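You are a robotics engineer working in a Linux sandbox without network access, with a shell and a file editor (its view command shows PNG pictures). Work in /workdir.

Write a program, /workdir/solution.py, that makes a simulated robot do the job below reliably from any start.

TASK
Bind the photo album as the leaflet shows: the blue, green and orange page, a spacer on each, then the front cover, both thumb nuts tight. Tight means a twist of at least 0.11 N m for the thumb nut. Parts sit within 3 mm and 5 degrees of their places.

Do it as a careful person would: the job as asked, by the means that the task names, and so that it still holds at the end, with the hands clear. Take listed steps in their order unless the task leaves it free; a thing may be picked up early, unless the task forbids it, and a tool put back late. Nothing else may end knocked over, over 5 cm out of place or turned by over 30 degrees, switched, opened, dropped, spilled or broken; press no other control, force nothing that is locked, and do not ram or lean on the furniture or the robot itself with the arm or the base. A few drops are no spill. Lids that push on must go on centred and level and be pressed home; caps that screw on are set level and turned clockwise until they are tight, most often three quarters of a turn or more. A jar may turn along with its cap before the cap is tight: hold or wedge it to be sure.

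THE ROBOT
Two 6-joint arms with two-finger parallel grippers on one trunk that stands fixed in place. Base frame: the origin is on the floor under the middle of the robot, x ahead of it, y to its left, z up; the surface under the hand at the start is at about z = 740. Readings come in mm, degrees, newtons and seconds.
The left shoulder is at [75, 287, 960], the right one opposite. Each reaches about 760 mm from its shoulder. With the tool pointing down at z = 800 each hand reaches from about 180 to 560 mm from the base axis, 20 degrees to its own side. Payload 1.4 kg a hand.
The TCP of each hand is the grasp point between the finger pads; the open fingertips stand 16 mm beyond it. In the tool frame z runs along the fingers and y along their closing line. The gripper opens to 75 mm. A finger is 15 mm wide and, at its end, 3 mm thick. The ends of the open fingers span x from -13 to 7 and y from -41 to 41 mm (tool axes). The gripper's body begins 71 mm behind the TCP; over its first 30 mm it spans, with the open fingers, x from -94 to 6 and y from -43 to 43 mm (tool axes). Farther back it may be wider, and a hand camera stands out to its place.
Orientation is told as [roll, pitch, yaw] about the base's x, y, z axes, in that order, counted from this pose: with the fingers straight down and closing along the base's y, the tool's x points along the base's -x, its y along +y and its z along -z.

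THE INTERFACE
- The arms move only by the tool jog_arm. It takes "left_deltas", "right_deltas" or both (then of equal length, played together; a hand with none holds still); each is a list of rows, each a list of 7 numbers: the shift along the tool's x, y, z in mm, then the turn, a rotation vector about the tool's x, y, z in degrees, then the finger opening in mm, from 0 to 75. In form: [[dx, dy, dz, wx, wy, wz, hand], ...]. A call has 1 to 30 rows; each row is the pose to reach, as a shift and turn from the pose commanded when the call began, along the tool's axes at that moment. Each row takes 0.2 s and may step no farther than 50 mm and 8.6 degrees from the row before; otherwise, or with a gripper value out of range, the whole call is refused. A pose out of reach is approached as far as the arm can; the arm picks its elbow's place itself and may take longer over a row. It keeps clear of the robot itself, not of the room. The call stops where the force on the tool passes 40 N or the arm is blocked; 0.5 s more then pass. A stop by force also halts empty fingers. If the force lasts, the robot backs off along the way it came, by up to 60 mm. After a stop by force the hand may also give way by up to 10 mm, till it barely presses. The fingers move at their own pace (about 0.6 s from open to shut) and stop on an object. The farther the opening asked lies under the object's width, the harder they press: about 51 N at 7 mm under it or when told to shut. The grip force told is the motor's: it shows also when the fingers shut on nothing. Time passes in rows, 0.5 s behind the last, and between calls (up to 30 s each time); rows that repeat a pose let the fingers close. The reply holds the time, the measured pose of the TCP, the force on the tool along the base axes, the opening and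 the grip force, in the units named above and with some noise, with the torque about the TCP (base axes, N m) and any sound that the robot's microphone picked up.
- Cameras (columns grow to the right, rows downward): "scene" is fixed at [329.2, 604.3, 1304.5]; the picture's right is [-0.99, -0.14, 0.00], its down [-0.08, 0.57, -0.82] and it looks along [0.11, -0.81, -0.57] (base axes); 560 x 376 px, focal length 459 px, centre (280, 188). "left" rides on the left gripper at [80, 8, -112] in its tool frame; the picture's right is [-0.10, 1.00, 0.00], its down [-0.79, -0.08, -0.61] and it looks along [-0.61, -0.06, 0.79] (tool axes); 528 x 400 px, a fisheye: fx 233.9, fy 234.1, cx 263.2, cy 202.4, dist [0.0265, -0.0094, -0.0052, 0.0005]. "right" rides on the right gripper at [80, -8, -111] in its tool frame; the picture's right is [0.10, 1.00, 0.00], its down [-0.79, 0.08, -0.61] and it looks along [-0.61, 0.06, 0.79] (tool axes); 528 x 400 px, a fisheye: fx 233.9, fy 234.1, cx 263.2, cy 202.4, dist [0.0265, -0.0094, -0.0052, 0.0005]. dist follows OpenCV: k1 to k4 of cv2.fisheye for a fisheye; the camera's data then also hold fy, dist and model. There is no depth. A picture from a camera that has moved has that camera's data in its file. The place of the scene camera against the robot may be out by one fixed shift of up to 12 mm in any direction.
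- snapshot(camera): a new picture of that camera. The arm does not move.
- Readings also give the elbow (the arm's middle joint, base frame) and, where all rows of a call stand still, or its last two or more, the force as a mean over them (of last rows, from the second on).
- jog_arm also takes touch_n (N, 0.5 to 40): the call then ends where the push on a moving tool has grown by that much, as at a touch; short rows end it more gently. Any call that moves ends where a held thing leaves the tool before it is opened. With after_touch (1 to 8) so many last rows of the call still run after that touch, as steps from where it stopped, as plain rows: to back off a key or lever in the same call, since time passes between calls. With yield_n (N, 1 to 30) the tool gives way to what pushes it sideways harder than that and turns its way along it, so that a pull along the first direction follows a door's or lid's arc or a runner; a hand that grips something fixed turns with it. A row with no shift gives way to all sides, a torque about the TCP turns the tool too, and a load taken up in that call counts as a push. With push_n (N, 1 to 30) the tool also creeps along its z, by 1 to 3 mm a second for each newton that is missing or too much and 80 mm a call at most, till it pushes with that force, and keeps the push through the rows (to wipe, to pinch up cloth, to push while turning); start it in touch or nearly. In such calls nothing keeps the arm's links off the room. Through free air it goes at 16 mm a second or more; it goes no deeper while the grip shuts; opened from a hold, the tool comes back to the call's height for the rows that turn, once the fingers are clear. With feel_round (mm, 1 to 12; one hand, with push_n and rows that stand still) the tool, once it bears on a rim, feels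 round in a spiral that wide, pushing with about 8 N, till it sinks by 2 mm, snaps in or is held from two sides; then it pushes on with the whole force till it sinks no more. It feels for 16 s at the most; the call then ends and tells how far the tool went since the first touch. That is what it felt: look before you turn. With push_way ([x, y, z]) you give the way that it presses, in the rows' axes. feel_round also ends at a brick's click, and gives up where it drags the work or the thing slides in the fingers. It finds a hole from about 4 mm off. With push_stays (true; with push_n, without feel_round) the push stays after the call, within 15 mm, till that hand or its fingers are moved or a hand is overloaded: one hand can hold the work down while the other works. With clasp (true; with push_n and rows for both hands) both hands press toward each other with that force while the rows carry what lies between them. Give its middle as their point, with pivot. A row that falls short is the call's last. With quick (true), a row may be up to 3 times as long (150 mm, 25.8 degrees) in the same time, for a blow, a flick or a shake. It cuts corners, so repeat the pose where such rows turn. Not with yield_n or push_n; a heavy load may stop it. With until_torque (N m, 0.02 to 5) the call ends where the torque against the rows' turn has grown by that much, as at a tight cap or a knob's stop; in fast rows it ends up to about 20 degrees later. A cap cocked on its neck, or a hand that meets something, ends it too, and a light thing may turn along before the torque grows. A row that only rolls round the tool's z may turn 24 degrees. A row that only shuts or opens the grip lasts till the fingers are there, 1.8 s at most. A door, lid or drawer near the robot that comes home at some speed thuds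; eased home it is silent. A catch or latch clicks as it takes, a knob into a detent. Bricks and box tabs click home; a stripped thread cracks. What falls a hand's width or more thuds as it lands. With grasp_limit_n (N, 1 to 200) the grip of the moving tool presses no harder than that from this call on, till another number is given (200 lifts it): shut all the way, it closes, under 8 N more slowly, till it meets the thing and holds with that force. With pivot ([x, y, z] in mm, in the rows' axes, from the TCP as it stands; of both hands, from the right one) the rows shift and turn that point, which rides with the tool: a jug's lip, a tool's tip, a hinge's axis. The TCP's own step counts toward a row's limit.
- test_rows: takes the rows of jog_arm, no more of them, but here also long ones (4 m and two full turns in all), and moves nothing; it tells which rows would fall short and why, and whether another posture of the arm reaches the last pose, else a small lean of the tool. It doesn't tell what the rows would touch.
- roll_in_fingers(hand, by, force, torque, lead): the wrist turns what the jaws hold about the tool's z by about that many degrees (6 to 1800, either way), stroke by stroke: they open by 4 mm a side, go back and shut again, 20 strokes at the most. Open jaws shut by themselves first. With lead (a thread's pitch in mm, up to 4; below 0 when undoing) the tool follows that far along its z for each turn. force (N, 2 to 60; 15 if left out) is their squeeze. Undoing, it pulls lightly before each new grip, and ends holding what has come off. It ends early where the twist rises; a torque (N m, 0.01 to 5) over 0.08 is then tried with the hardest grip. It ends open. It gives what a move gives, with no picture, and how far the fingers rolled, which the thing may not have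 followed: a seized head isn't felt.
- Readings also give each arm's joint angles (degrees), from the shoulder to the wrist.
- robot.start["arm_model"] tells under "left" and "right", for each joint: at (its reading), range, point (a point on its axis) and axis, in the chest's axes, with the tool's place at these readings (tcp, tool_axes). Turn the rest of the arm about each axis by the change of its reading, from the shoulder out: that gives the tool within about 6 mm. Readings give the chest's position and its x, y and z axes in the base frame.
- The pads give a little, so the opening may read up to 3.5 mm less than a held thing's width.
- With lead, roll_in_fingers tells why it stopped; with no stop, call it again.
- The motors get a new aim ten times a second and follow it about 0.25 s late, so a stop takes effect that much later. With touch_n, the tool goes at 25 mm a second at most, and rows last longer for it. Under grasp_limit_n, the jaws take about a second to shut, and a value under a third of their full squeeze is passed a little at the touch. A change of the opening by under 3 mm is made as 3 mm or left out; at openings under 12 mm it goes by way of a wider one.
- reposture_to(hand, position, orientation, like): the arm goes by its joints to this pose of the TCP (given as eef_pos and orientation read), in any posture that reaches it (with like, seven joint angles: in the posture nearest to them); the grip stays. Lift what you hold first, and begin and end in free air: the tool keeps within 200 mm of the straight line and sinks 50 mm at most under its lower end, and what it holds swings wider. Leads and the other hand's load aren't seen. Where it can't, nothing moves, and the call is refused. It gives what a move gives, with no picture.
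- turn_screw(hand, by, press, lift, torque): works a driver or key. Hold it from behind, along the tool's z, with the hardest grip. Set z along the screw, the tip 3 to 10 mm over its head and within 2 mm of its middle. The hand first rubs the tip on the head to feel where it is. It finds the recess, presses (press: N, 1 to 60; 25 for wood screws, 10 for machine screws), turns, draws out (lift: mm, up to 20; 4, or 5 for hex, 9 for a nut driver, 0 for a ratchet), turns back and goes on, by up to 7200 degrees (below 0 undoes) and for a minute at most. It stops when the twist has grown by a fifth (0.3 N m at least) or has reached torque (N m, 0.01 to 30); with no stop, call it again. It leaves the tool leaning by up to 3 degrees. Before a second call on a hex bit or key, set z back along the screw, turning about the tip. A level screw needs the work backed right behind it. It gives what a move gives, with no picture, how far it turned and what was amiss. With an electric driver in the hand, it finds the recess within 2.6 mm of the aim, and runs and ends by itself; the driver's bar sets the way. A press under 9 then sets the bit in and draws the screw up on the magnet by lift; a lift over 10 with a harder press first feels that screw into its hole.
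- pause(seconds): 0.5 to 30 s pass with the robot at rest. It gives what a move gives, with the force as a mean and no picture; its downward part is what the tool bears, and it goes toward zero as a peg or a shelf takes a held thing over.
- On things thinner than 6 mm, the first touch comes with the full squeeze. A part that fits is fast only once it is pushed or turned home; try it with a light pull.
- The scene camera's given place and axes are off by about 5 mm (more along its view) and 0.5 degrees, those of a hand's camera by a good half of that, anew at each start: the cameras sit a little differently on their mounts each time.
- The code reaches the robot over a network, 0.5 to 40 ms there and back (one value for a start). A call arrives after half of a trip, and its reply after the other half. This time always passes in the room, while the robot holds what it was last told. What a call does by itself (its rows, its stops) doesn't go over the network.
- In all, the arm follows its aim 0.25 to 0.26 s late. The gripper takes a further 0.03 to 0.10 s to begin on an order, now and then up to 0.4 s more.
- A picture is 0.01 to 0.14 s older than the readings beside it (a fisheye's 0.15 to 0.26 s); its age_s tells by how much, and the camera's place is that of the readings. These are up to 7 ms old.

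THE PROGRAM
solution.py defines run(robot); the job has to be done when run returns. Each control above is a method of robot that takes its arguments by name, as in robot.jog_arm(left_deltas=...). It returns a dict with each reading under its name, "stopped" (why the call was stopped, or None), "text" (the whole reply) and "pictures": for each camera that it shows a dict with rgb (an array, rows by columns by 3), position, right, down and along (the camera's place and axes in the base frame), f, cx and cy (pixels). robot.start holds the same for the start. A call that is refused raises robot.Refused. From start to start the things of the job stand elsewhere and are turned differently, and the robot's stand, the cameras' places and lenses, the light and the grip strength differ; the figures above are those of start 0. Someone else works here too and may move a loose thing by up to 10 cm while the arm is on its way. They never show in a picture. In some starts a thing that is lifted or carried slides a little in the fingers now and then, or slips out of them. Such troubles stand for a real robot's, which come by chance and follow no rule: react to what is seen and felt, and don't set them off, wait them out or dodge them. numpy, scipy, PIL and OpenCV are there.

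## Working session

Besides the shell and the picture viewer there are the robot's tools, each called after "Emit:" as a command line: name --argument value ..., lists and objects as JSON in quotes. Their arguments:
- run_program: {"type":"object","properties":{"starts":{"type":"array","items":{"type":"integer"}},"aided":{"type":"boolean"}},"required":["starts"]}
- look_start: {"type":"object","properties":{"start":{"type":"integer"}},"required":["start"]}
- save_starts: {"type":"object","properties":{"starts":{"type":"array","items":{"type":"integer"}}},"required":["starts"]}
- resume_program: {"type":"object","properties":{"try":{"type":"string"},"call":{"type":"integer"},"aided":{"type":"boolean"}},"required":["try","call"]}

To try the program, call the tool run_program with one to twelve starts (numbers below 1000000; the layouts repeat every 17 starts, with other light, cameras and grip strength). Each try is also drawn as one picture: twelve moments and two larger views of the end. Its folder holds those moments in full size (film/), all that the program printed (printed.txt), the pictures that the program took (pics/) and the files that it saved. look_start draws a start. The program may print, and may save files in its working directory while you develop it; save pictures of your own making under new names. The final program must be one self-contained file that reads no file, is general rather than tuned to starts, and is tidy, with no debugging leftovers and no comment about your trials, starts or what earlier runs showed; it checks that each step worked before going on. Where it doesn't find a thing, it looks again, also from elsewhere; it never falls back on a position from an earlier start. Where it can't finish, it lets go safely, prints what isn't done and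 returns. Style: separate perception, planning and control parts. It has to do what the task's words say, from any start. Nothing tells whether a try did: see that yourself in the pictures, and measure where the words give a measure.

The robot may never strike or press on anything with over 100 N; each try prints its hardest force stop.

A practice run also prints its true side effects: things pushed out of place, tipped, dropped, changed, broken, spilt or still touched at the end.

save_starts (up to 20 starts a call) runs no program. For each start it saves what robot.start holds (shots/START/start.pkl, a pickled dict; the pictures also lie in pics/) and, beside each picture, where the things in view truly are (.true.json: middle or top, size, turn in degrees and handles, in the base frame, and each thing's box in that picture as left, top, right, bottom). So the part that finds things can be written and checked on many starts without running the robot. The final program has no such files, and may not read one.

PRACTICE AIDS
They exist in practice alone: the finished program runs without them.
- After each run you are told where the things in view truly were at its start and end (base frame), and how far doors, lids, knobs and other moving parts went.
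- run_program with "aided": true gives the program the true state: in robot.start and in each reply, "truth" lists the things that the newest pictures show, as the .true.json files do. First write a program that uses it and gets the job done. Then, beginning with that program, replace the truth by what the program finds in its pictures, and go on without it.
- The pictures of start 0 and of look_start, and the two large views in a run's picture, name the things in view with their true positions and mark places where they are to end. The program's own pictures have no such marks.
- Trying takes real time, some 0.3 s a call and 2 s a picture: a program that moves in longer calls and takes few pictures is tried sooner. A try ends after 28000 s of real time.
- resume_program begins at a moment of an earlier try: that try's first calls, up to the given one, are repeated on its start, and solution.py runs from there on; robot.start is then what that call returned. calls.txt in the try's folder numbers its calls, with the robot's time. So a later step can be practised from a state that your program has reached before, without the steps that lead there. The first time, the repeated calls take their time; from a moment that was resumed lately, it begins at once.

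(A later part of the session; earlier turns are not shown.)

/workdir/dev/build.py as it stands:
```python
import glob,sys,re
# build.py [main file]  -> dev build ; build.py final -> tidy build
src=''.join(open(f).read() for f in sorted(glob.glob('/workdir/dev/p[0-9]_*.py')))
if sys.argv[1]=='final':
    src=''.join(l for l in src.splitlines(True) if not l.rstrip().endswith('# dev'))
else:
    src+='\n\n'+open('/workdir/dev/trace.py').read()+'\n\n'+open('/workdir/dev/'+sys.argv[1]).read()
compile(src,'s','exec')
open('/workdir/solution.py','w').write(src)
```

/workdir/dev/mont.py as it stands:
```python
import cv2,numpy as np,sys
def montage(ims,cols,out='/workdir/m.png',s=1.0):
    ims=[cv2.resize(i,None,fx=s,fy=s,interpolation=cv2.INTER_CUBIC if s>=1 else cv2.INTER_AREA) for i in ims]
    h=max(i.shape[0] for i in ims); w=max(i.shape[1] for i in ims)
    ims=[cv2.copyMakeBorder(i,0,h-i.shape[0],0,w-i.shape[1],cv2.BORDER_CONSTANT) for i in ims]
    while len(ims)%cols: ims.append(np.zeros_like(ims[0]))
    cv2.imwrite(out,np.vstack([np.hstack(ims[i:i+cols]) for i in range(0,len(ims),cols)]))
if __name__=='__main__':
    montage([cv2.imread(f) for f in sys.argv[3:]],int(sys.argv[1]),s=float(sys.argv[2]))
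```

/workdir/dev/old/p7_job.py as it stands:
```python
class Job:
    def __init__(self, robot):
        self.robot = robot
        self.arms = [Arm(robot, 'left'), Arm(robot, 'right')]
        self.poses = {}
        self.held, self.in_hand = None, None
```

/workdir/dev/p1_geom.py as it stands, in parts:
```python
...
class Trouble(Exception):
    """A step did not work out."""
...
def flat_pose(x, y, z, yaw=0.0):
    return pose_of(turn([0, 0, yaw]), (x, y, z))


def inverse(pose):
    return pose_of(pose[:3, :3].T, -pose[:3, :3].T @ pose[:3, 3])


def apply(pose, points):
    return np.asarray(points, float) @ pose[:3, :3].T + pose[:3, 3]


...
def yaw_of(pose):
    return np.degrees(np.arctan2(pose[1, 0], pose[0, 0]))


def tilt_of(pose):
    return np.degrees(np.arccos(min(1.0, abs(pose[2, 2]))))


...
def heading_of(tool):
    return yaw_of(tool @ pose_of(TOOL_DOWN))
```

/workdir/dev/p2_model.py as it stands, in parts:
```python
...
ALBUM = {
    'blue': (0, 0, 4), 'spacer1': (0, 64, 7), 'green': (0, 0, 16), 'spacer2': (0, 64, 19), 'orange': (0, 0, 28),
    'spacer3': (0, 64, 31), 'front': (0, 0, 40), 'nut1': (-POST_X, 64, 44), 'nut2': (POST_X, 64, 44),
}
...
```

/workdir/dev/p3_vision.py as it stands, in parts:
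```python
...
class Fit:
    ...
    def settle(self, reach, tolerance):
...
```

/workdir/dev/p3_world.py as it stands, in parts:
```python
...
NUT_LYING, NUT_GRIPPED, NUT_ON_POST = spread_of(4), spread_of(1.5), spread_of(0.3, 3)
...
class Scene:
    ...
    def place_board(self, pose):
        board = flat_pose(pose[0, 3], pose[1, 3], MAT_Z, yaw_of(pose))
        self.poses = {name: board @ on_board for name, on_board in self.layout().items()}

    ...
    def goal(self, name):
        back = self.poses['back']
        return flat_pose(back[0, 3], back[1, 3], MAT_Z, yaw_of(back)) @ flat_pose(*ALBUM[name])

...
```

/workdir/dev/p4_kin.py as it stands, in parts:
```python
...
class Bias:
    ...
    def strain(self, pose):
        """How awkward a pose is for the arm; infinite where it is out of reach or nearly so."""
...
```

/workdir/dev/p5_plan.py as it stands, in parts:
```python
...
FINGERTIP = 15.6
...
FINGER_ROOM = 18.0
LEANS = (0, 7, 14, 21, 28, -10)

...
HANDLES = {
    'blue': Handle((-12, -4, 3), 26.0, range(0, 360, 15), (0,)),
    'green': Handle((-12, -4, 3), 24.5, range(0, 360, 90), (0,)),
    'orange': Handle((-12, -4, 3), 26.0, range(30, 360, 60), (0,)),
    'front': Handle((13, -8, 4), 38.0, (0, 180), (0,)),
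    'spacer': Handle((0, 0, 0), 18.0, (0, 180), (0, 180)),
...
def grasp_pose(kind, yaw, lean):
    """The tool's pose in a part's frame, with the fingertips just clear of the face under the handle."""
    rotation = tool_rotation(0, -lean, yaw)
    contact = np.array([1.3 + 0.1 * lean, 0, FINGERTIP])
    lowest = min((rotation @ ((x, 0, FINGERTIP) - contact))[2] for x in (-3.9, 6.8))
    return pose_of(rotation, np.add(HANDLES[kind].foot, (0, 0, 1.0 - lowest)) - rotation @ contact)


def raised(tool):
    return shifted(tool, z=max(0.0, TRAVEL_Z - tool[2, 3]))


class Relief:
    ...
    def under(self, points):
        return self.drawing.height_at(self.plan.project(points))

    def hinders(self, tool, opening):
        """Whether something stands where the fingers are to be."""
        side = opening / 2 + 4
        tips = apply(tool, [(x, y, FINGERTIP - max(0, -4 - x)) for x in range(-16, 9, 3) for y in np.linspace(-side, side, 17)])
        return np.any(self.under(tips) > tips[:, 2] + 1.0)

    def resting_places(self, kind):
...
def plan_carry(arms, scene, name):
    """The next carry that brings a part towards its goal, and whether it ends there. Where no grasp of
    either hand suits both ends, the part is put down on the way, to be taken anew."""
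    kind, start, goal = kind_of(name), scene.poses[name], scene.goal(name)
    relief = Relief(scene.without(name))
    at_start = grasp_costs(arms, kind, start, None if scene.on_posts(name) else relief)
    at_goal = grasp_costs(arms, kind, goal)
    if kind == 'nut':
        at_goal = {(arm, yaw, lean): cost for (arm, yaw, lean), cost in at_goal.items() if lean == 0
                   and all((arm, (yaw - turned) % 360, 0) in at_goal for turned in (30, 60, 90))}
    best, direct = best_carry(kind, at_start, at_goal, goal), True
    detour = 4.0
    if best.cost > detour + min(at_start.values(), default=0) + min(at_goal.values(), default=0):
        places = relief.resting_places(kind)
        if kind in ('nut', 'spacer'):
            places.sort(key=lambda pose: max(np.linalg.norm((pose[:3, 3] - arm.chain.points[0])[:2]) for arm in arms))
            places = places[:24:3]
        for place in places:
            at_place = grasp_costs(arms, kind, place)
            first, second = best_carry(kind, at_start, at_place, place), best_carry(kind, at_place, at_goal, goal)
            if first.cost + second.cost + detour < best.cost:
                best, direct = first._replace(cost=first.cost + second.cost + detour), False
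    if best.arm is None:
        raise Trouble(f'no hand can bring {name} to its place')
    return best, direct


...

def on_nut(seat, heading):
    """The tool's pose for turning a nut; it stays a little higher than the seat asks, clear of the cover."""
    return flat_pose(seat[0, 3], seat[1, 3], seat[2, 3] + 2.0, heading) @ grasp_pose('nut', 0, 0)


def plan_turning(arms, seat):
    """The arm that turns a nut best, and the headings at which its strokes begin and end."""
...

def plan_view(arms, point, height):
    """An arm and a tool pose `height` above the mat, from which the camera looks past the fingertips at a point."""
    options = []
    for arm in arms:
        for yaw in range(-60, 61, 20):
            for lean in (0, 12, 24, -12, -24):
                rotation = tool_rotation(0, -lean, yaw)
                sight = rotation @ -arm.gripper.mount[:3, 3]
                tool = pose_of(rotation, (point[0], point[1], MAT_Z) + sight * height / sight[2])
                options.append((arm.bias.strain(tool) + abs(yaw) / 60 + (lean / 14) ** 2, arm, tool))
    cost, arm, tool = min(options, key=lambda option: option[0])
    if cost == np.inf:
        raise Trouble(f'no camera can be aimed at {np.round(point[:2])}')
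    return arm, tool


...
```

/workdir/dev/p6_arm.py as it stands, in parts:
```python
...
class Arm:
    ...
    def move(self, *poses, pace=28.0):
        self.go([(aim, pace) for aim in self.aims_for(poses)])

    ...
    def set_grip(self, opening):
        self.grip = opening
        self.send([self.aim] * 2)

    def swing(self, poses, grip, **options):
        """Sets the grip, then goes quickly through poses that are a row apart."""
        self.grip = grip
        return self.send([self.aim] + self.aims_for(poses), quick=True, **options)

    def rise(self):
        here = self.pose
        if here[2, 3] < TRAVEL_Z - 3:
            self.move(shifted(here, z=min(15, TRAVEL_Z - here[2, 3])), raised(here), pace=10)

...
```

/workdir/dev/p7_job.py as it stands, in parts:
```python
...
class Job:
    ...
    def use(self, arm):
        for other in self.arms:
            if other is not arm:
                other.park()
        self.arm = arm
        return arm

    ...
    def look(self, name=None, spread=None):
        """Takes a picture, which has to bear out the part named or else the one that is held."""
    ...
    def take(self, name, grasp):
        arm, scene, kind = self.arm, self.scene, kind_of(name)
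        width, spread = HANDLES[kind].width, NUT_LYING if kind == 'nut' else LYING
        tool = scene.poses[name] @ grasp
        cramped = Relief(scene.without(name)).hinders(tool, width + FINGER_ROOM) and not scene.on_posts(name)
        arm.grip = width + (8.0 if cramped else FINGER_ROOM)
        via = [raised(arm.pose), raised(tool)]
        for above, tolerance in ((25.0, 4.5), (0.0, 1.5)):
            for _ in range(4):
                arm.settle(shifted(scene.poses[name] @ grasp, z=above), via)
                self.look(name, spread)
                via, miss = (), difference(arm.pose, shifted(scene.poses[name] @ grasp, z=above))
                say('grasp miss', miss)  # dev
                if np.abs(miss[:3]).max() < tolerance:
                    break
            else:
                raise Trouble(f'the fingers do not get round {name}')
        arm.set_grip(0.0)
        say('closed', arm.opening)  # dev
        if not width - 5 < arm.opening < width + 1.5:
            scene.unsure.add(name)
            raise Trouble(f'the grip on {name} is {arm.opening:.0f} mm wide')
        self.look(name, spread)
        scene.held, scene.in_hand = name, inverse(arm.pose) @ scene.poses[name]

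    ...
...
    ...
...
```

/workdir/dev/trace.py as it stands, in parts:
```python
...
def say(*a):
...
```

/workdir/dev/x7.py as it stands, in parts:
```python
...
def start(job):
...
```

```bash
        return pose @ inverse(self.scene.in_hand)

    def bring_over(self, pose):
        """Carries the held part, level and high over all else, and comes down to a pose in free air."""
        arm, tool = self.arm, self.holding(pose)
        arm.rise()
        arm.settle(tool, via=[raised(arm.pose), raised(tool)])

    def release(self, spread):
        """Opens the fingers, lifts the hand, and looks how the part lies."""
        arm, scene, name = self.arm, self.scene, self.scene.held
        scene.follow(arm)
        arm.set_grip(HANDLES[kind_of(name)].width + 14)
        scene.held = None
        arm.rise()
        self.look(name, spread)

    def put_down(self, place, guided=True):
        name = self.scene.held
        self.bring_over(shifted(place, z=8))
        if guided:
            self.look()
        self.arm.sink(self.holding(shifted(place, z=-1)))
        self.scene.follow(self.arm)
        self.arm.set_grip(HANDLES[kind_of(name)].width + 14)
        self.scene.held, self.scene.poses[name] = None, place
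        self.arm.rise()
        self.look(name, NUT_LYING if kind_of(name) == 'nut' else LYING)

    def thread(self, way_round):
        """Puts the held part on the posts, slides it home and lets go; a nut gets its first quarter turn."""
        arm, scene, name = self.arm, self.scene, self.scene.held

        def target(height):
            return shifted(scene.goal(name) @ way_round, z=height)

        if not scene.on_posts(name):
            self.start_on_posts(target, POST_TOP - ALBUM[name][2])
        if kind_of(name) == 'nut':
            arm.move(*[self.holding(target(3.0) @ flat_pose(0, 0, 0, -turned)) for turned in range(15, 91, 15)])
            scene.follow(arm)
            arm.set_grip(HANDLES['nut'].width + 14)
            scene.held, scene.poses[name] = None, target(4.0)
            arm.rise()
            self.look(name, NUT_ON_POST)
        else:
            self.slide_down(target)
            self.release(GRIPPED)
        say('placed', hole_misses(kind_of(name), scene.poses[name], scene.goal(name)).ravel())  # dev

    def start_on_posts(self, target, tips):
        """Sets the held part's holes over the posts' tips by sight, and lowers it on to them."""
        arm, scene, name = self.arm, self.scene, self.scene.held
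        as_taken = scene.in_hand
        self.bring_over(target(tips + 9))
        self.look()
        for _ in range(4):
            for _ in range(5):
                arm.settle(self.holding(target(tips + 2.5)))
                self.look()
                misses = hole_misses(kind_of(name), scene.poses[name], target(tips))
                say('holes', misses.ravel(), 'slid', difference(scene.in_hand, as_taken))  # dev
                if np.linalg.norm(misses[:, :2], axis=1).max() < 0.7:
                    break
            if kind_of(name) == 'nut' and np.linalg.norm((scene.in_hand - as_taken)[:3, 3]) > 1.5:
                raise Trouble(f'{name} has slid in the fingers')
            arm.sink(self.holding(target(tips - 5)), pace=1.0)
            self.look()
            say('in', hole_misses(kind_of(name), scene.poses[name], target(tips)).ravel())  # dev
            if not scene.on_posts(name):
                self.wiggle(target(tips - 4), 2.5)
                self.look()
                say('in after wiggle', hole_misses(kind_of(name), scene.poses[name], target(tips)).ravel())  # dev
            if scene.on_posts(name):
                return
        raise Trouble(f'{name} does not go on')

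    def slide_down(self, target):
        """Lowers the held part along the posts in short steps, and works it loose where it catches."""
        arm, scene, name = self.arm, self.scene, self.scene.held
        catches = 0
        while scene.height(name) > 1.2:
            wanted = max(-1.5, scene.height(name) - 12)
            arm.sink(self.holding(target(wanted)))
            scene.follow(arm)
            if wanted < 0 or scene.height(name) > wanted + 3.5:
                self.look()
            say('down', wanted, hole_misses(kind_of(name), scene.poses[name], target(0)).ravel(), arm.force)  # dev
            if scene.height(name) > max(1.2, wanted + 3.5):
                catches += 1
                if catches > 5:
                    raise Trouble(f'{name} sticks on the posts')
                self.wiggle(target(max(-2.0, scene.height(name) - 4)), 2.5 + 0.5 * catches)
                self.look()
                say('CAUGHT', catches, hole_misses(kind_of(name), scene.poses[name], target(0)).ravel())  # dev

    def wiggle(self, pose, reach):
        """Moves the held part to and fro about a pose that lies a little deeper than it has got."""
        phases = np.linspace(0, 4 * np.pi, 25)
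        steps = [(reach * np.sin(a), reach * np.sin(1.5 * a), 0, 0, 0, 0.4 * reach * np.sin(2.5 * a)) for a in phases]
        self.arm.send(self.arm.aims_for([self.holding(nudged(pose, np.array(step))) for step in steps]))

    # ---- tightening

    def tighten(self, name):
        scene = self.scene
        for thing in ('board', 'back', name):
            self.make_sure(thing)
        if not scene.on_posts(name):
            self.put_on(name)
            return False
        arm, first, last = plan_turning(self.arms, scene.goal(name))
        say('turning', arm.side, first, last)  # dev
        self.use(arm).grip = HANDLES['nut'].width + 12
        over = raised(on_nut(scene.goal(name), first))
        arm.move(raised(arm.pose), over)
        self.look(name, NUT_ON_POST)
        seat = scene.goal(name)
        arm.settle(on_nut(seat, first))
        self.look()
        tight = self.screw(seat, first, last)
        arm.set_grip(HANDLES['nut'].width + 12)
        arm.rise()
        self.look(name, NUT_ON_POST)
        say('nut', tight, hole_misses('nut', scene.poses[name], scene.goal(name)).ravel())  # dev
        return tight and scene.height(name) < 2.0

    def screw(self, seat, first, last):
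        """Runs a nut down with quick strokes, and pulls it up slowly once it resists; tells if it got tight."""
        arm, opening = self.arm, HANDLES['nut'].width + 10

        def arc(end, pace):
            start = heading_of(arm.pose)
            return [on_nut(seat, heading) for heading in np.linspace(start, end, int(abs(end - start) / pace) + 2)[1:]]

        resists = True
        for _ in range(40):
            if not resists:
                resists = arm.swing(arc(last, 18), 0.0, expected='torque', until_torque=0.12)
                say('stroke', resists, heading_of(arm.pose), arm.opening, arm.twist, truth_of('nut'))  # dev
            elif self.pull_up(seat, first, last):
                return True
            else:
                resists = False
            if abs(arm.opening - HANDLES['nut'].width + 2) > 3.5:
                raise Trouble('the fingers have lost the nut')
            arm.swing(arc(first, 22), opening)
        return False

    def pull_up(self, seat, first, last):
        """Turns a nut in small steps till the twist, less that of the empty hand, is enough or shows it loose."""
        arm, idle, twists = self.arm, [], []
        for heading in (first - 6, first - 12):
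            arm.move(on_nut(seat, heading))
            idle.append(arm.twist)
        arm.set_grip(0.0)
        for heading in np.arange(first - 20, last, -8):
            arm.move(on_nut(seat, heading))
            twists.append(arm.twist - np.mean(idle))
            if len(twists) > 1 and min(twists[-2:]) > self.TWIST - 0.04 and np.mean(twists[-2:]) > self.TWIST:
                say('tight', np.array(idle), np.array(twists))  # dev
                return True
            if len(twists) > 4 and np.mean(twists[-3:]) < 0.06:
                break
        say('loose', np.array(idle), np.array(twists))  # dev
        return False


def run(robot):
    job = Job(robot)
    job.run(job.steps())
E
cat > trace.py <<'E'
import pickle, time, traceback
LOG = []
CALLS = [0]
CLOCK = [0.0]
TRUTH = [[]]
def trace(tag, arm, reply, **more):
    if tag in ('jog', 'snapshot'):
        CALLS[0] += 1
    entry = dict(tag=tag, call=CALLS[0], **more)
    if arm is not None:
        entry.update(side=arm.side, joints=arm.joints, aim=arm.aim, pose=arm.pose, opening=arm.opening, mount=arm.gripper.mount)
    if reply is not None:
        entry['reply'] = {k: v for k, v in reply.items() if k not in ('pictures',)}
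        CLOCK[0] = reply.get('t', 0); TRUTH[0] = reply.get('truth', [])
        if reply.get('stopped'): say('STOP', reply['stopped'], arm.pose[:3, 3])
        for line in reply.get('text', '').split('\n'):
            if 'sound' in line.lower() or 'heard' in line.lower(): say('SOUND', line)
    LOG.append(entry)
def truth_of(word):
    return [(t['centre'], t['yaw'], t['tilt']) for t in TRUTH[0] if word in t['name'] and t['centre'][2] > 770]
_print = print
DETAIL = []
def print(*a):
    _print(f'[{CALLS[0]} {CLOCK[0]:.0f}s]', *a)
    DETAIL.append(' '.join(map(str, (f'[{CALLS[0]} {CLOCK[0]:.0f}s] PRINT', *a))))
def say(*a):
    with np.printoptions(precision=2, suppress=True, linewidth=300):
        DETAIL.append(' '.join(map(str, [f'[{CALLS[0]} {CLOCK[0]:.0f}s]', *[round(float(x), 2) if isinstance(x, (float, np.floating)) else x for x in a]])))
    with open('detail.txt', 'a') as f:
        f.write('\n'.join(DETAIL) + '\n'); DETAIL.clear()
def report_look(scene, arm, fit, spreads, needed, unseen, count, support):
    shown = [n for n in spreads if n in needed or len(spreads) > 6]
    stats = {n: np.r_[fit.support(n), fit.resemblance(n)] for n in spreads}
    words = ['  look', arm.side[0], 'cam', difference(fit.camera, fit.start['camera']).round(1), 'room', count, support]
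    for n in shown: words += ['|', n, difference(fit.poses[n], fit.start[n]).round(1), stats[n], 'UNSEEN' if n in unseen else '']
    say(*words)
    trace('look', arm, None, poses=dict(fit.poses), before=dict(fit.start), camera=fit.camera, held=scene.held, stats=stats, needed=needed, room=(count, support))
def dump():
    say('end')
    pickle.dump(LOG, open('log.pkl', 'wb'))
def checkpoint(job, left):
    state = dict(calls=CALLS[0], left=left, scene=vars(job.scene), active=job.arms.index(job.arm),
                 arms=[{**{k: v for k, v in vars(a).items() if k != 'robot'}, 'chain': vars(a.chain), 'bias': {k: v for k, v in vars(a.bias).items() if k != 'chain'}, 'gripper': vars(a.gripper)} for a in job.arms])
    pickle.dump(state, open(f'state{CALLS[0]}.pkl', 'wb'))
    say('checkpoint')
def restore(robot, path):
    state = pickle.load(open(path, 'rb'))
    job = Job.__new__(Job); job.robot = robot; job.scene = Scene(); vars(job.scene).update(state['scene']); job.arms = []
    for s in state['arms']:
        a = Arm.__new__(Arm); a.robot = robot
        a.chain = Chain.__new__(Chain); vars(a.chain).update(s.pop('chain'))
        a.bias = Bias(a.chain); vars(a.bias).update(s.pop('bias'))
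        a.gripper = Gripper(None); vars(a.gripper).update(s.pop('gripper'))
        vars(a).update(s); job.arms.append(a)
    job.arm = job.arms[state['active']]
    CALLS[0] = state['calls']
    return job, job.steps()[-state['left']:]
E
cat > main.py <<'E'
_run = run
def run(robot):
    try:
        _run(robot)
    except Exception:
        say(traceback.format_exc()); raise
    finally:
        dump()
E
python build.py main.py && echo built
```

```text
built
```

```bash
cd /workdir/dev; cat > t20.py <<'E'
from load import *
import json,types
for s in map(int,sys.argv[1:]):
    robot=types.SimpleNamespace(start=pickle.load(open(f'/workdir/shots/{s}/start.pkl','rb')))
    T=[t for f in glob.glob(f'/workdir/shots/{s}/pics/*.true.json') for t in json.load(open(f))]
    job=Job(robot); sc=job.scene
    b=[t for t in T if 'board' in t['name']][0]['centre']; sc.place_board(flat_pose(b[0],b[1],749))
    f=[t for t in T if 'front' in t['name']][0]; sc.poses['front']=flat_pose(*f['centre'][:2],756,f['yaw']+90)
    out=[]; t0=time.time()
    for a in job.arms:
        for off,h in((50,170),(0,75)):
            _,v=plan_view([a],sc.poses['back'][:3,3]+(off,0,0),h); out.append(f'v{heading_of(v):.0f}/{tilt_of(v):.0f}/{a.bias.strain(v):.1f}')
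    for n in ALBUM:
        for k in range(3):
            c,d=plan_carry(job.arms,sc,n)
            out.append(f'{n[:2]}{n[-1] if n[-1] in "123" else ""}:{c.arm.side[0]}{c.cost:.1f}/L{tilt_of(c.grasp):.0f}/{heading_of(sc.poses[n]@c.grasp):.0f}>{heading_of(c.end@c.grasp):.0f}'+('' if d else f'>>{apply(inverse(sc.poses["board"]),c.end[:3,3])[:2].round()}{yaw_of(c.end):.0f}'))
            sc.poses[n]=c.end
            if d: break
        if 'nut' in n:
            a,x,y=plan_turning(job.arms,sc.goal(n)); out.append(f'T{a.side[0]}{x}..{y}')
    print(s,b[:2],f'{time.time()-t0:.0f}s',' '.join(out))
E
(python t20.py 0 1 2 3 4 6 > /tmp/a.txt 2>&1 &  python t20.py 7 8 12 14 16 > /tmp/b.txt 2>&1; wait); cat /tmp/a.txt /tmp/b.txt
```

```text
Traceback (most recent call last):
  File "/workdir/dev/t20.py", line 7, in <module>
    b=[t for t in T if 'board' in t['name']][0]['centre']; sc.place_board(flat_pose(b[0],b[1],749))
                                  ~^^^^^^^^
TypeError: string indices must be integers, not 'str'
Traceback (most recent call last):
  File "/workdir/dev/t20.py", line 7, in <module>
    b=[t for t in T if 'board' in t['name']][0]['centre']; sc.place_board(flat_pose(b[0],b[1],749))
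                                  ~^^^^^^^^
TypeError: string indices must be integers, not 'str'
```

```bash
cd /workdir/dev; python -c "
import json;d=json.load(open('/workdir/shots/0/pics/000_left.true.json'));print(d.keys())"; sed -i "s/for t in json.load(open(f))\]/for t in (lambda d:d.get('things',d.get('truth')))(json.load(open(f)))]/" t20.py
(python t20.py 0 1 2 3 4 6 > /tmp/a.txt 2>&1 &  python t20.py 7 8 12 14 16 > /tmp/b.txt 2>&1; wait); cat /tmp/a.txt /tmp/b.txt
```

```text
dict_keys(['time_s', 'things'])
Traceback (most recent call last):
  File "/workdir/dev/t20.py", line 15, in <module>
    c,d=plan_carry(job.arms,sc,n)
        ~~~~~~~~~~^^^^^^^^^^^^^^^
  File "/workdir/dev/lib.py", line 1000, in plan_carry
    raise Trouble(f'no hand can bring {name} to its place')
lib.Trouble: no hand can bring nut2 to its place
[0 0s] 7 [484.0, 120.0] 23s v0/0/0.0 v0/0/0.0 v20/12/0.0 v20/12/0.4 bl:l2.5/L21/0>0 sp1:l0.6/L7/0>0 gr:l1.3/L14/0>0 sp2:l1.9/L14/0>0 or:l0.7/L0/30>30 sp3:l4.6/L21/0>0 fr:r7.9/L28/0>0 nu1:r4.2/L0/0>0>>[-115. -115.]0 nu1:l0.1/L0/0>0 Tl75..-105 nu2:r4.2/L0/0>0>>[-115. -115.]0 nu2:l0.1/L0/0>0 Tl75..-105
[0 0s] 8 [434.0, 70.0] 19s v0/0/0.0 v0/0/0.0 v0/12/0.0 v0/0/0.3 bl:l1.4/L14/0>0 sp1:l0.6/L7/0>0 gr:l0.3/L7/0>0 sp2:l2.4/L14/0>0 or:l0.7/L0/30>30 sp3:r4.2/L0/0>0>>[ -85. -100.]0 sp3:l0.2/L0/0>0 fr:r10.7/L7/-12>120>>[  78. -180.]-60 fr:r2.8/L14/-60>0 nu1:r4.0/L0/0>0>>[-115. -100.]0 nu1:l0.0/L0/0>0 Tl60..-120 nu2:r4.0/L0/0>0>>[-115. -100.]0 nu2:l0.0/L0/0>0 Tl60..-120
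[0 0s] 12 [484.0, -30.0] 18s v0/12/0.0 v0/0/0.1 v0/0/0.6 v0/0/0.0 bl:r4.9/L28/15>15 sp1:r1.5/L14/0>0 gr:l1.9/L14/0>0 sp2:r1.5/L14/0>0 or:l1.3/L7/30>30 sp3:r1.6/L14/0>0 fr:r2.5/L21/0>0 nu1:r6.0/L14/0>0>>[-115.  125.]0 nu1:l0.0/L0/0>0 Tl45..-135 nu2:r6.8/L14/0>0>>[-115.  125.]0 nu2:l0.8/L0/0>60 Tl45..-135
[0 0s] 14 [384.0, 20.0] 14s v0/0/0.0 v0/0/0.0 v0/0/0.2 v0/0/0.0 bl:l1.1/L14/0>0 sp1:r0.6/L7/0>0 gr:l0.0/L0/0>0 sp2:r0.6/L7/0>0 or:l0.7/L0/30>30 sp3:r0.7/L7/0>0 fr:r6.4/L0/-25>-60>>[  78. -180.]120 fr:r1.3/L0/120>0 nu1:r1.7/L0/0>150 Tl45..-135 nu2:r4.0/L0/0>0>>[-115. -100.]0 nu2:l0.0/L0/0>0 Tl45..-135
[0 0s] 16 [384.0, 20.0] 8s v0/0/0.0 v0/0/0.0 v0/0/0.2 v0/0/0.0 bl:l1.1/L14/0>0 sp1:r0.6/L7/0>0 gr:l0.0/L0/0>0 sp2:r0.6/L7/0>0 or:l0.7/L0/30>30 sp3:r0.7/L7/0>0 fr:r0.3/L7/0>0 nu1:r1.7/L0/0>150 Tl45..-135 nu2:r4.0/L0/0>0>>[-115. -100.]0 nu2:l0.0/L0/0>0 Tl45..-135
```

```bash
cd /workdir/dev; python - <<'E'
s=open('p5_plan.py').read()
s=s.replace("LEANS = (0, 7, 14, 21, 28, -10)","LEANS, TURNING_LEANS = (0, 7, 14, 21, 28, 35, -10), (0, 7, 14)")
s=s.replace('''in at_goal.items() if lean == 0
                   and all((arm, (yaw - turned) % 360, 0) in at_goal for turned in (30, 60, 90))}''','''in at_goal.items() if lean in TURNING_LEANS
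                   and all((arm, (yaw - turned) % 360, lean) in at_goal for turned in (30, 60, 90))}''')
a=s.index('def on_nut'); b=s.index('def plan_view')
s=s[:a]+'''class Turning:
    """How a hand turns a nut: strokes from the `first` heading to the `last`, with the fingertips clear of the cover."""

    def __init__(self, arm, seat, lean, first=0.0, last=0.0):
        self.arm, self.seat, self.lean, self.first, self.last = arm, seat, lean, first, last

    def tool(self, heading):
        return flat_pose(*self.seat[:2, 3], self.seat[2, 3] + 2.0, heading) @ grasp_pose('nut', 0, self.lean)

    def arc(self, start, end, pace):
        return [self.tool(heading) for heading in np.linspace(start, end, int(abs(end - start) / pace) + 2)[1:]]


def plan_turning(arms, seat):
    headings, options = np.arange(-165, 166, 15), []
    for arm in arms:
        for lean in TURNING_LEANS:
            tools = [Turning(arm, seat, lean).tool(heading) for heading in headings]
            strains = np.array([arm.bias.strain(tool) + arm.bias.strain(raised(tool)) for tool in tools]) / 2
            options += [(strains[k:k + count].max() + (lean / 7) ** 2 - count,
                         Turning(arm, seat, lean, headings[k + count - 1], headings[k]))
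                        for count in range(7, 14) for k in range(len(headings) - count + 1)]
    cost, turning = min(options, key=lambda option: option[0])
    if cost == np.inf:
        raise Trouble('no hand can turn the nut')
    return turning


'''+s[b:]
s=s.replace('''        """Whether something stands where the fingers are to be."""
        side = opening / 2 + 4
        tips = apply(tool, [(x, y, FINGERTIP - max(0, -4 - x)) for x in range(-16, 9, 3) for y in np.linspace(-side, side, 17)])
        return np.any(self.under(tips) > tips[:, 2] + 1.0)
''','''        """Whether something stands where the fingers or the camera are to be."""
        side = opening / 2 + 4
        fingers = [(x, y, FINGERTIP - max(0, -4 - x)) for x in range(-16, 9, 3) for y in np.linspace(-side, side, 17)]
        camera = [(x, y, -85) for x in range(60, 106, 3) for y in range(-36, 37, 3)]
        points = apply(tool, fingers + camera)
        return np.any(self.under(points) > points[:, 2] + 1.0)
''')
open('p5_plan.py','w').write(s)

s=open('p7_job.py').read()
a=s.index("        arm, first, last = plan_turning"); b=s.index("        say('nut', tight")
s=s[:a]+'''        turning = plan_turning(self.arms, scene.goal(name))
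        say('turning', turning.arm.side, turning.lean, turning.first, turning.last)  # dev
        arm = self.use(turning.arm)
        arm.grip = HANDLES['nut'].width + 12
        arm.move(raised(arm.pose), raised(turning.tool(turning.first)))
        self.look(name, NUT_ON_POST)
        arm.settle(turning.tool(turning.first))
        self.look()
        tight = self.screw(turning)
        arm.set_grip(HANDLES['nut'].width + 12)
        arm.rise()
        self.look(name, NUT_ON_POST)
'''+s[b:]
a=s.index("    def screw("); b=s.index("        resists = True")
s=s[:a]+'''    def screw(self, turning):
        """Runs a nut down with quick strokes, and pulls it up slowly once it resists; tells if it got tight."""
        arm, width = self.arm, HANDLES['nut'].width
'''+s[b:]
s=s.replace("resists = arm.swing(arc(last, 18), 0.0, expected='torque', until_torque=0.12)","stroke = turning.arc(turning.first, turning.last, 18)\n                resists = arm.swing(stroke, 0.0, expected='torque', until_torque=0.12)")
s=s.replace("self.pull_up(seat, first, last)","self.pull_up(turning)")
s=s.replace("abs(arm.opening - HANDLES['nut'].width + 2) > 3.5","not width - 5 < arm.opening < width + 1.5")
s=s.replace("arm.swing(arc(first, 22), opening)","arm.swing(turning.arc(heading_of(arm.pose), turning.first, 22), width + 10)")
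s=s.replace("def pull_up(self, seat, first, last)","def pull_up(self, turning)")
s=s.replace("(first - 6, first - 12)","(turning.first - 6, turning.first - 12)").replace("np.arange(first - 20, last, -8)","np.arange(turning.first - 20, turning.last, -8)").replace("arm.move(on_nut(seat, heading))","arm.move(turning.tool(heading))")
open('p7_job.py','w').write(s)
s=open('t20.py').read()
s=s.replace("a,x,y=plan_turning(job.arms,sc.goal(n)); out.append(f'T{a.side[0]}{x}..{y}')","t=plan_turning(job.arms,sc.goal(n)); out.append(f'T{t.arm.side[0]}L{t.lean}:{t.first}..{t.last}')")
open('t20.py','w').write(s)
E
python -c "import load"; (python t20.py 0 1 2 3 4  > /tmp/a.txt 2>&1 &  python t20.py 6 7 8 12 14 > /tmp/b.txt 2>&1; wait); cat /tmp/a.txt /tmp/b.txt
```

```text
[0 0s] 0 [484.0, -80.0] 9s v0/12/0.0 v0/12/0.0 v0/0/0.2 v0/0/0.0 bl:r3.5/L21/0>0 sp1:r0.5/L7/0>0 gr:l2.8/L21/0>0 sp2:r0.5/L7/0>0 or:l2.7/L14/-30>-30 sp3:r0.5/L7/0>0 fr:r2.4/L21/0>0 nu1:r0.6/L7/0>30 TrL0:120..-60 nu2:r1.5/L14/0>30 TrL7:120..-60
[0 0s] 1 [434.0, 20.0] 14s v0/0/0.1 v0/0/0.0 v0/0/0.6 v0/0/0.0 bl:l2.6/L21/0>0 sp1:r1.8/L14/0>0 gr:l0.3/L7/0>0 sp2:r1.8/L14/0>0 or:l0.7/L0/30>30 sp3:r1.9/L14/0>0 fr:r1.1/L14/0>0 nu1:r1.7/L14/0>60 TlL0:45..-135 nu2:r4.4/L0/0>0>>[-115. -100.]0 nu2:l0.4/L7/0>0 TlL0:60..-120
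[0 0s] 2 [384.0, -30.0] 8s v0/0/0.1 v0/0/0.0 v0/0/0.0 v0/0/0.0 bl:r1.1/L14/0>0 sp1:r0.0/L0/0>0 gr:l0.0/L0/0>0 sp2:r0.0/L0/0>0 or:l0.7/L0/30>30 sp3:r0.0/L0/0>0 fr:r0.2/L0/0>0 nu1:r0.7/L0/0>60 TlL0:45..-135 nu2:r0.7/L7/0>30 TlL0:45..-135
[0 0s] 3 [484.0, 70.0] 22s v0/0/0.2 v0/0/0.0 v0/12/0.1 v0/12/0.0 bl:l3.5/L21/0>0 sp1:l1.9/L14/0>0 gr:l1.3/L14/0>0 sp2:l4.6/L21/0>0 or:l0.7/L0/30>30 sp3:r5.1/L0/0>0>>[ -85. -100.]0 sp3:l0.9/L7/0>0 fr:r4.3/L28/0>0 nu1:r4.3/L0/0>0>>[-115. -100.]0 nu1:l0.3/L7/0>0 TlL0:60..-120 nu2:r4.3/L0/0>0>>[-115. -100.]0 nu2:l0.3/L7/0>0 TlL0:60..-120
[0 0s] 4 [434.0, -30.0] 8s v0/0/0.4 v0/0/0.0 v0/0/0.1 v0/0/0.0 bl:r2.6/L21/0>0 sp1:r0.4/L7/0>0 gr:l0.4/L7/0>0 sp2:r0.4/L7/0>0 or:l0.7/L0/30>30 sp3:r0.4/L7/0>0 fr:r1.0/L14/0>0 nu1:r0.6/L7/0>30 TlL0:45..-135 nu2:r1.5/L14/0>30 TlL0:45..-135
[0 0s] 6 [384.0, 70.0] 11s v0/0/0.0 v0/0/0.0 v0/12/0.0 v0/0/0.0 bl:l0.3/L7/0>0 sp1:l0.1/L0/0>0 gr:l0.0/L0/0>0 sp2:l1.0/L7/0>0 or:l0.7/L0/30>30 sp3:r3.1/L21/0>0 fr:r0.6/L7/0>0 nu1:r2.2/L14/0>60 TlL0:45..-135 nu2:r4.0/L0/0>0>>[-115. -100.]0 nu2:l0.0/L0/0>0 TlL0:60..-120
[0 0s] 7 [484.0, 120.0] 32s v0/0/0.0 v0/0/0.0 v20/12/0.0 v20/12/0.4 bl:l2.5/L21/0>0 sp1:l0.6/L7/0>0 gr:l1.3/L14/0>0 sp2:l1.9/L14/0>0 or:l0.7/L0/30>30 sp3:l4.6/L21/0>0 fr:r7.2/L35/0>0 nu1:r4.2/L0/0>0>>[-115. -115.]0 nu1:l0.1/L0/0>0 TlL0:75..-105 nu2:r4.2/L0/0>0>>[-115. -115.]0 nu2:l0.1/L0/0>0 TlL0:75..-105
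[0 0s] 8 [434.0, 70.0] 28s v0/0/0.0 v0/0/0.0 v0/12/0.0 v0/0/0.3 bl:l1.4/L14/0>0 sp1:l0.6/L7/0>0 gr:l0.3/L7/0>0 sp2:l2.4/L14/0>0 or:l0.7/L0/30>30 sp3:r4.2/L0/0>0>>[ -85. -100.]0 sp3:l0.2/L0/0>0 fr:r10.7/L7/-12>120>>[  78. -180.]-60 fr:r2.8/L14/-60>0 nu1:r4.0/L0/0>0>>[-115. -100.]0 nu1:l0.0/L0/0>0 TlL0:60..-120 nu2:r4.0/L0/0>0>>[-115. -100.]0 nu2:l0.0/L0/0>0 TlL0:60..-120
[0 0s] 12 [484.0, -30.0] 15s v0/12/0.0 v0/0/0.1 v0/0/0.6 v0/0/0.0 bl:r4.9/L28/15>15 sp1:r1.5/L14/0>0 gr:l1.9/L14/0>0 sp2:r1.5/L14/0>0 or:l1.3/L7/30>30 sp3:r1.6/L14/0>0 fr:r2.5/L21/0>0 nu1:r1.3/L7/0>30 TlL0:45..-135 nu2:r4.9/L14/0>90 TlL7:45..-135
[0 0s] 14 [384.0, 20.0] 14s v0/0/0.0 v0/0/0.0 v0/0/0.2 v0/0/0.0 bl:l1.1/L14/0>0 sp1:r0.6/L7/0>0 gr:l0.0/L0/0>0 sp2:r0.6/L7/0>0 or:l0.7/L0/30>30 sp3:r0.7/L7/0>0 fr:r6.4/L0/-25>-60>>[  78. -180.]120 fr:r1.3/L0/120>0 nu1:r1.1/L7/0>60 TlL0:45..-135 nu2:r1.9/L14/0>60 TlL0:45..-135
```

```bash
cd /workdir/dev; python build.py main.py
```

```text
(no output)
```

Emit:
run_program --starts '[102,105,109,110]' --aided true

```text
start 102: the program ran to its end; ended at 836 s after 398 calls; force stops 0; side effects: none; picture: runs/014_start102/film.png
truly, at the start (base frame, mm): album page middle [562.0, -70.0, 762.0], turned -90.0 degrees; album spacer middle [414.0, -205.0, 753.0], turned -90.0 degrees; album page middle [562.0, 135.0, 762.0], turned -90.0 degrees; album spacer middle [414.0, -255.0, 753.0], turned -90.0 degrees; album page middle [412.0, 135.0, 762.0], turned -90.0 degrees; album spacer middle [414.0, -305.0, 753.0], turned -90.0 degrees; front cover middle [562.0, -260.0, 763.0], turned -90.0 degrees; thumb nut middle [379.0, -365.0, 755.0], turned -90.0 degrees; thumb nut middle [439.0, -365.0, 755.0], turned -90.0 degrees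; back cover middle [414.0, -70.0, 775.0], turned -90.0 degrees; photo album project board middle [484.0, -80.0, 748.0], turned -90.0 degrees
truly, at the end (base frame, mm): album page middle [414.0, -70.0, 759.0], turned -91.0 degrees; album spacer middle [415.0, -6.0, 760.0], turned -91.0 degrees; album page middle [414.0, -69.0, 771.0], turned -91.0 degrees; album spacer middle [416.0, -7.0, 772.0], turned -91.0 degrees; album page middle [415.0, -70.0, 783.0], turned -90.0 degrees; album spacer middle [416.0, -6.0, 784.0], turned -91.0 degrees; front cover middle [415.0, -70.0, 796.0], turned -90.0 degrees; thumb nut middle [382.0, -6.0, 799.0], turned -113.0 degrees; thumb nut middle [448.0, -6.0, 799.0], turned -101.0 degrees; back cover middle [414.0, -70.0, 775.0], turned -91.0 degrees; yellow rainbow t-shirt middle [594.0, -599.0, 773.0], its own corners (two of the hem, then the upper outer ends) [[528.0, -602.0, 741.0], [584.0, -604.0, 741.0], [622.0, -698.0, 741.0], [536.0, -521.0, 746.0]], the middle of its top edge [677.0, -605.0, 742.0], 20% lying open; photo album project board middle [484.0, -80.0, 748.0], turned -90.0 degrees
[398 836s] The album is bound.

start 105: the program ran to its end; ended at 1839 s after 864 calls; force stops 0; side effects: none; picture: runs/014_start105/film.png
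truly, at the start (base frame, mm): album page middle [562.0, 80.0, 762.0], turned -90.0 degrees; album spacer middle [414.0, -55.0, 753.0], turned -90.0 degrees; album page middle [562.0, 285.0, 762.0], turned -90.0 degrees; album spacer middle [414.0, -105.0, 753.0], turned -90.0 degrees; album page middle [412.0, 285.0, 762.0], turned -90.0 degrees; album spacer middle [414.0, -155.0, 753.0], turned -90.0 degrees; front cover middle [562.0, -110.0, 763.0], turned -90.0 degrees; thumb nut middle [379.0, -215.0, 755.0], turned -90.0 degrees; thumb nut middle [454.0, -198.0, 755.0], turned 169.0 degrees; back cover middle [414.0, 80.0, 775.0], turned -90.0 degrees; photo album project board middle [484.0, 70.0, 748.0], turned -90.0 degrees; yellow rainbow t-shirt middle [594.0, -449.0, 773.0], its own corners (two of the hem, then the upper outer ends) [[528.0, -452.0, 741.0], [584.0, -454.0, 741.0], [622.0, -547.0, 741.0], [537.0, -371.0, 746.0]], the middle of its top edge [677.0, -455.0, 742.0], 20% lying open
truly, at the end (base frame, mm): album page middle [415.0, 81.0, 759.0], turned -90.0 degrees; album spacer middle [416.0, 145.0, 760.0], turned -90.0 degrees; album page middle [416.0, 81.0, 771.0], turned -90.0 degrees; album spacer middle [416.0, 145.0, 772.0], turned -90.0 degrees; album page middle [415.0, 80.0, 782.0], turned -90.0 degrees; album spacer middle [415.0, 145.0, 784.0], turned -90.0 degrees; front cover middle [561.0, -109.0, 763.0], turned -89.0 degrees; thumb nut middle [379.0, -215.0, 755.0], turned -90.0 degrees; thumb nut middle [454.0, -198.0, 755.0], turned 169.0 degrees; yellow rainbow t-shirt middle [594.0, -449.0, 773.0], its own corners (two of the hem, then the upper outer ends) [[528.0, -452.0, 741.0], [584.0, -454.0, 741.0],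 [622.0, -547.0, 741.0], [537.0, -371.0, 746.0]], the middle of its top edge [677.0, -455.0, 742.0], 20% lying open; back cover middle [415.0, 81.0, 775.0], turned -90.0 degrees; photo album project board middle [484.0, 70.0, 748.0], turned -90.0 degrees
[108 208s] Trying to put on spacer2: spacer2 is not where it should be
[201 407s] Trying to put on spacer3: spacer3 is not where it should be
[249 502s] Trying to put on spacer3: spacer3 is not where it should be
[308 635s] Trying to put on front: front does not go on
[363 755s] Trying to put on front: front does not go on
[426 892s] Trying to put on front: front does not go on
[493 1038s] Trying to put on front: front does not go on
[554 1169s] Trying to put on front: front does not go on
[619 1309s] Trying to put on front: front does not go on
[686 1453s] Trying to put on front: front does not go on
[737 1562s] Trying to put on front: front does not go on
[798 1695s] Trying to put on front: front does not go on
[855 1819s] Trying to put on front: front does not go on
[864 1839s] Not done: put on front, put on nut1, tighten nut1, put on nut2, tighten nut2, try nut1 once more

start 109: the program ran to its end; ended at 1825 s after 883 calls; force stops 0; side effects: none; picture: runs/014_start109/film.png
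truly, at the start (base frame, mm): album page middle [562.0, 130.0, 762.0], turned -90.0 degrees; album spacer middle [414.0, -5.0, 753.0], turned -90.0 degrees; album page middle [562.0, 335.0, 762.0], turned -90.0 degrees; album spacer middle [414.0, -55.0, 753.0], turned -90.0 degrees; album page middle [412.0, 335.0, 762.0], turned -90.0 degrees; album spacer middle [414.0, -105.0, 753.0], turned -90.0 degrees; front cover middle [562.0, -60.0, 763.0], turned -90.0 degrees; thumb nut middle [379.0, -165.0, 755.0], turned -90.0 degrees; thumb nut middle [439.0, -165.0, 755.0], turned -90.0 degrees; back cover middle [414.0, 130.0, 775.0], turned -90.0 degrees; photo album project board middle [484.0, 120.0, 748.0], turned -90.0 degrees; yellow rainbow t-shirt middle [594.0, -399.0, 773.0], its own corners (two of the hem, then the upper outer ends) [[528.0, -402.0, 741.0], [584.0, -404.0, 741.0], [622.0, -497.0, 741.0], [537.0, -321.0, 746.0]], the middle of its top edge [677.0, -405.0, 742.0], 20% lying open
truly, at the end (base frame, mm): album page middle [415.0, 130.0, 759.0], turned -90.0 degrees; album page middle [415.0, 131.0, 771.0], turned -91.0 degrees; album page middle [415.0, 130.0, 783.0], turned -91.0 degrees; front cover middle [416.0, 130.0, 796.0], turned -90.0 degrees; thumb nut middle [382.0, 195.0, 799.0], turned -149.0 degrees; thumb nut middle [448.0, 194.0, 799.0], turned -123.0 degrees; back cover middle [415.0, 130.0, 775.0], turned -91.0 degrees; yellow rainbow t-shirt middle [594.0, -399.0, 773.0], its own corners (two of the hem, then the upper outer ends) [[528.0, -402.0, 741.0], [584.0, -404.0, 741.0], [622.0, -497.0, 741.0], [537.0, -321.0, 746.0]], the middle of its top edge [677.0, -405.0, 742.0], 20% lying open; photo album project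 board middle [485.0, 120.0, 748.0], turned -90.0 degrees
[238 479s] Trying to put on front: front does not go on
[303 629s] Trying to put on front: front does not go on
[358 745s] Trying to put on front: front sticks on the posts
[442 924s] Trying to put on nut1: nut1 does not go on
[501 1041s] Trying to put on nut1: nut1 does not go on
[546 1131s] Trying to put on nut1: nut1 does not go on
[612 1256s] Trying to tighten nut1: the fingers have lost the nut
[743 1532s] Trying to put on nut2: nut2 does not go on
[762 1569s] Trying to put on nut2: nut2 has slid in the fingers
[789 1624s] Trying to put on nut2: nut2 has slid in the fingers
[883 1825s] The album is bound.

start 110: the program ran to its end; ended at 554 s after 298 calls; force stops 0; side effects: none; picture: runs/014_start110/film.png
truly, at the start (base frame, mm): album page middle [512.0, 80.0, 762.0], turned -90.0 degrees; album spacer middle [364.0, -55.0, 753.0], turned -90.0 degrees; album page middle [512.0, 285.0, 762.0], turned -90.0 degrees; album spacer middle [364.0, -105.0, 753.0], turned -90.0 degrees; album page middle [362.0, 285.0, 762.0], turned -90.0 degrees; album spacer middle [364.0, -155.0, 753.0], turned -90.0 degrees; front cover middle [505.0, -96.0, 763.0], turned 78.0 degrees; thumb nut middle [329.0, -215.0, 755.0], turned -90.0 degrees; thumb nut middle [389.0, -215.0, 755.0], turned -90.0 degrees; back cover middle [364.0, 80.0, 775.0], turned -90.0 degrees; photo album project board middle [434.0, 70.0, 748.0], turned -90.0 degrees; photo album leaflet middle [721.0, 115.0, 873.0], turned -90.0 degrees
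truly, at the end (base frame, mm): album page middle [364.0, 81.0, 759.0], turned -90.0 degrees; album page middle [364.0, 80.0, 771.0], turned -90.0 degrees; album spacer middle [364.0, 144.0, 772.0], turned -90.0 degrees; album page middle [364.0, 81.0, 782.0], turned -90.0 degrees; album spacer middle [364.0, 144.0, 784.0], turned -90.0 degrees; front cover middle [511.0, -110.0, 763.0], turned -150.0 degrees; thumb nut middle [329.0, -215.0, 755.0], turned -90.0 degrees; thumb nut middle [389.0, -215.0, 755.0], turned -90.0 degrees; photo album project board middle [434.0, 70.0, 748.0], turned -90.0 degrees; back cover middle [364.0, 80.0, 775.0], turned -90.0 degrees; photo album leaflet middle [721.0, 115.0, 873.0], turned -90.0 degrees; yellow rainbow t-shirt middle [544.0, -449.0, 773.0], its own corners (two of the hem, then the upper outer ends) [[478.0, -452.0, 741.0], [534.0, -454.0, 741.0], [572.0, -548.0, 741.0], [486.0, -371.0, 746.0]], the middle of its top edge [627.0, -455.0, 742.0], 20% lying open
[204 401s] Trying to put on front: the fingers do not get round front
[217 429s] Trying to put on front: the fingers do not get round front
[228 446s] Trying to put on front: the fingers do not get round front
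[239 464s] Trying to put on front: the fingers do not get round front
[250 481s] Trying to put on front: the fingers do not get round front
[261 498s] Trying to put on front: the fingers do not get round front
[272 515s] Trying to put on front: the fingers do not get round front
[283 533s] Trying to put on front: the fingers do not get round front
[294 550s] Trying to put on front: the fingers do not get round front
[298 554s] Not done: put on front, put on nut1, tighten nut1, put on nut2, tighten nut2, try nut1 once more
```

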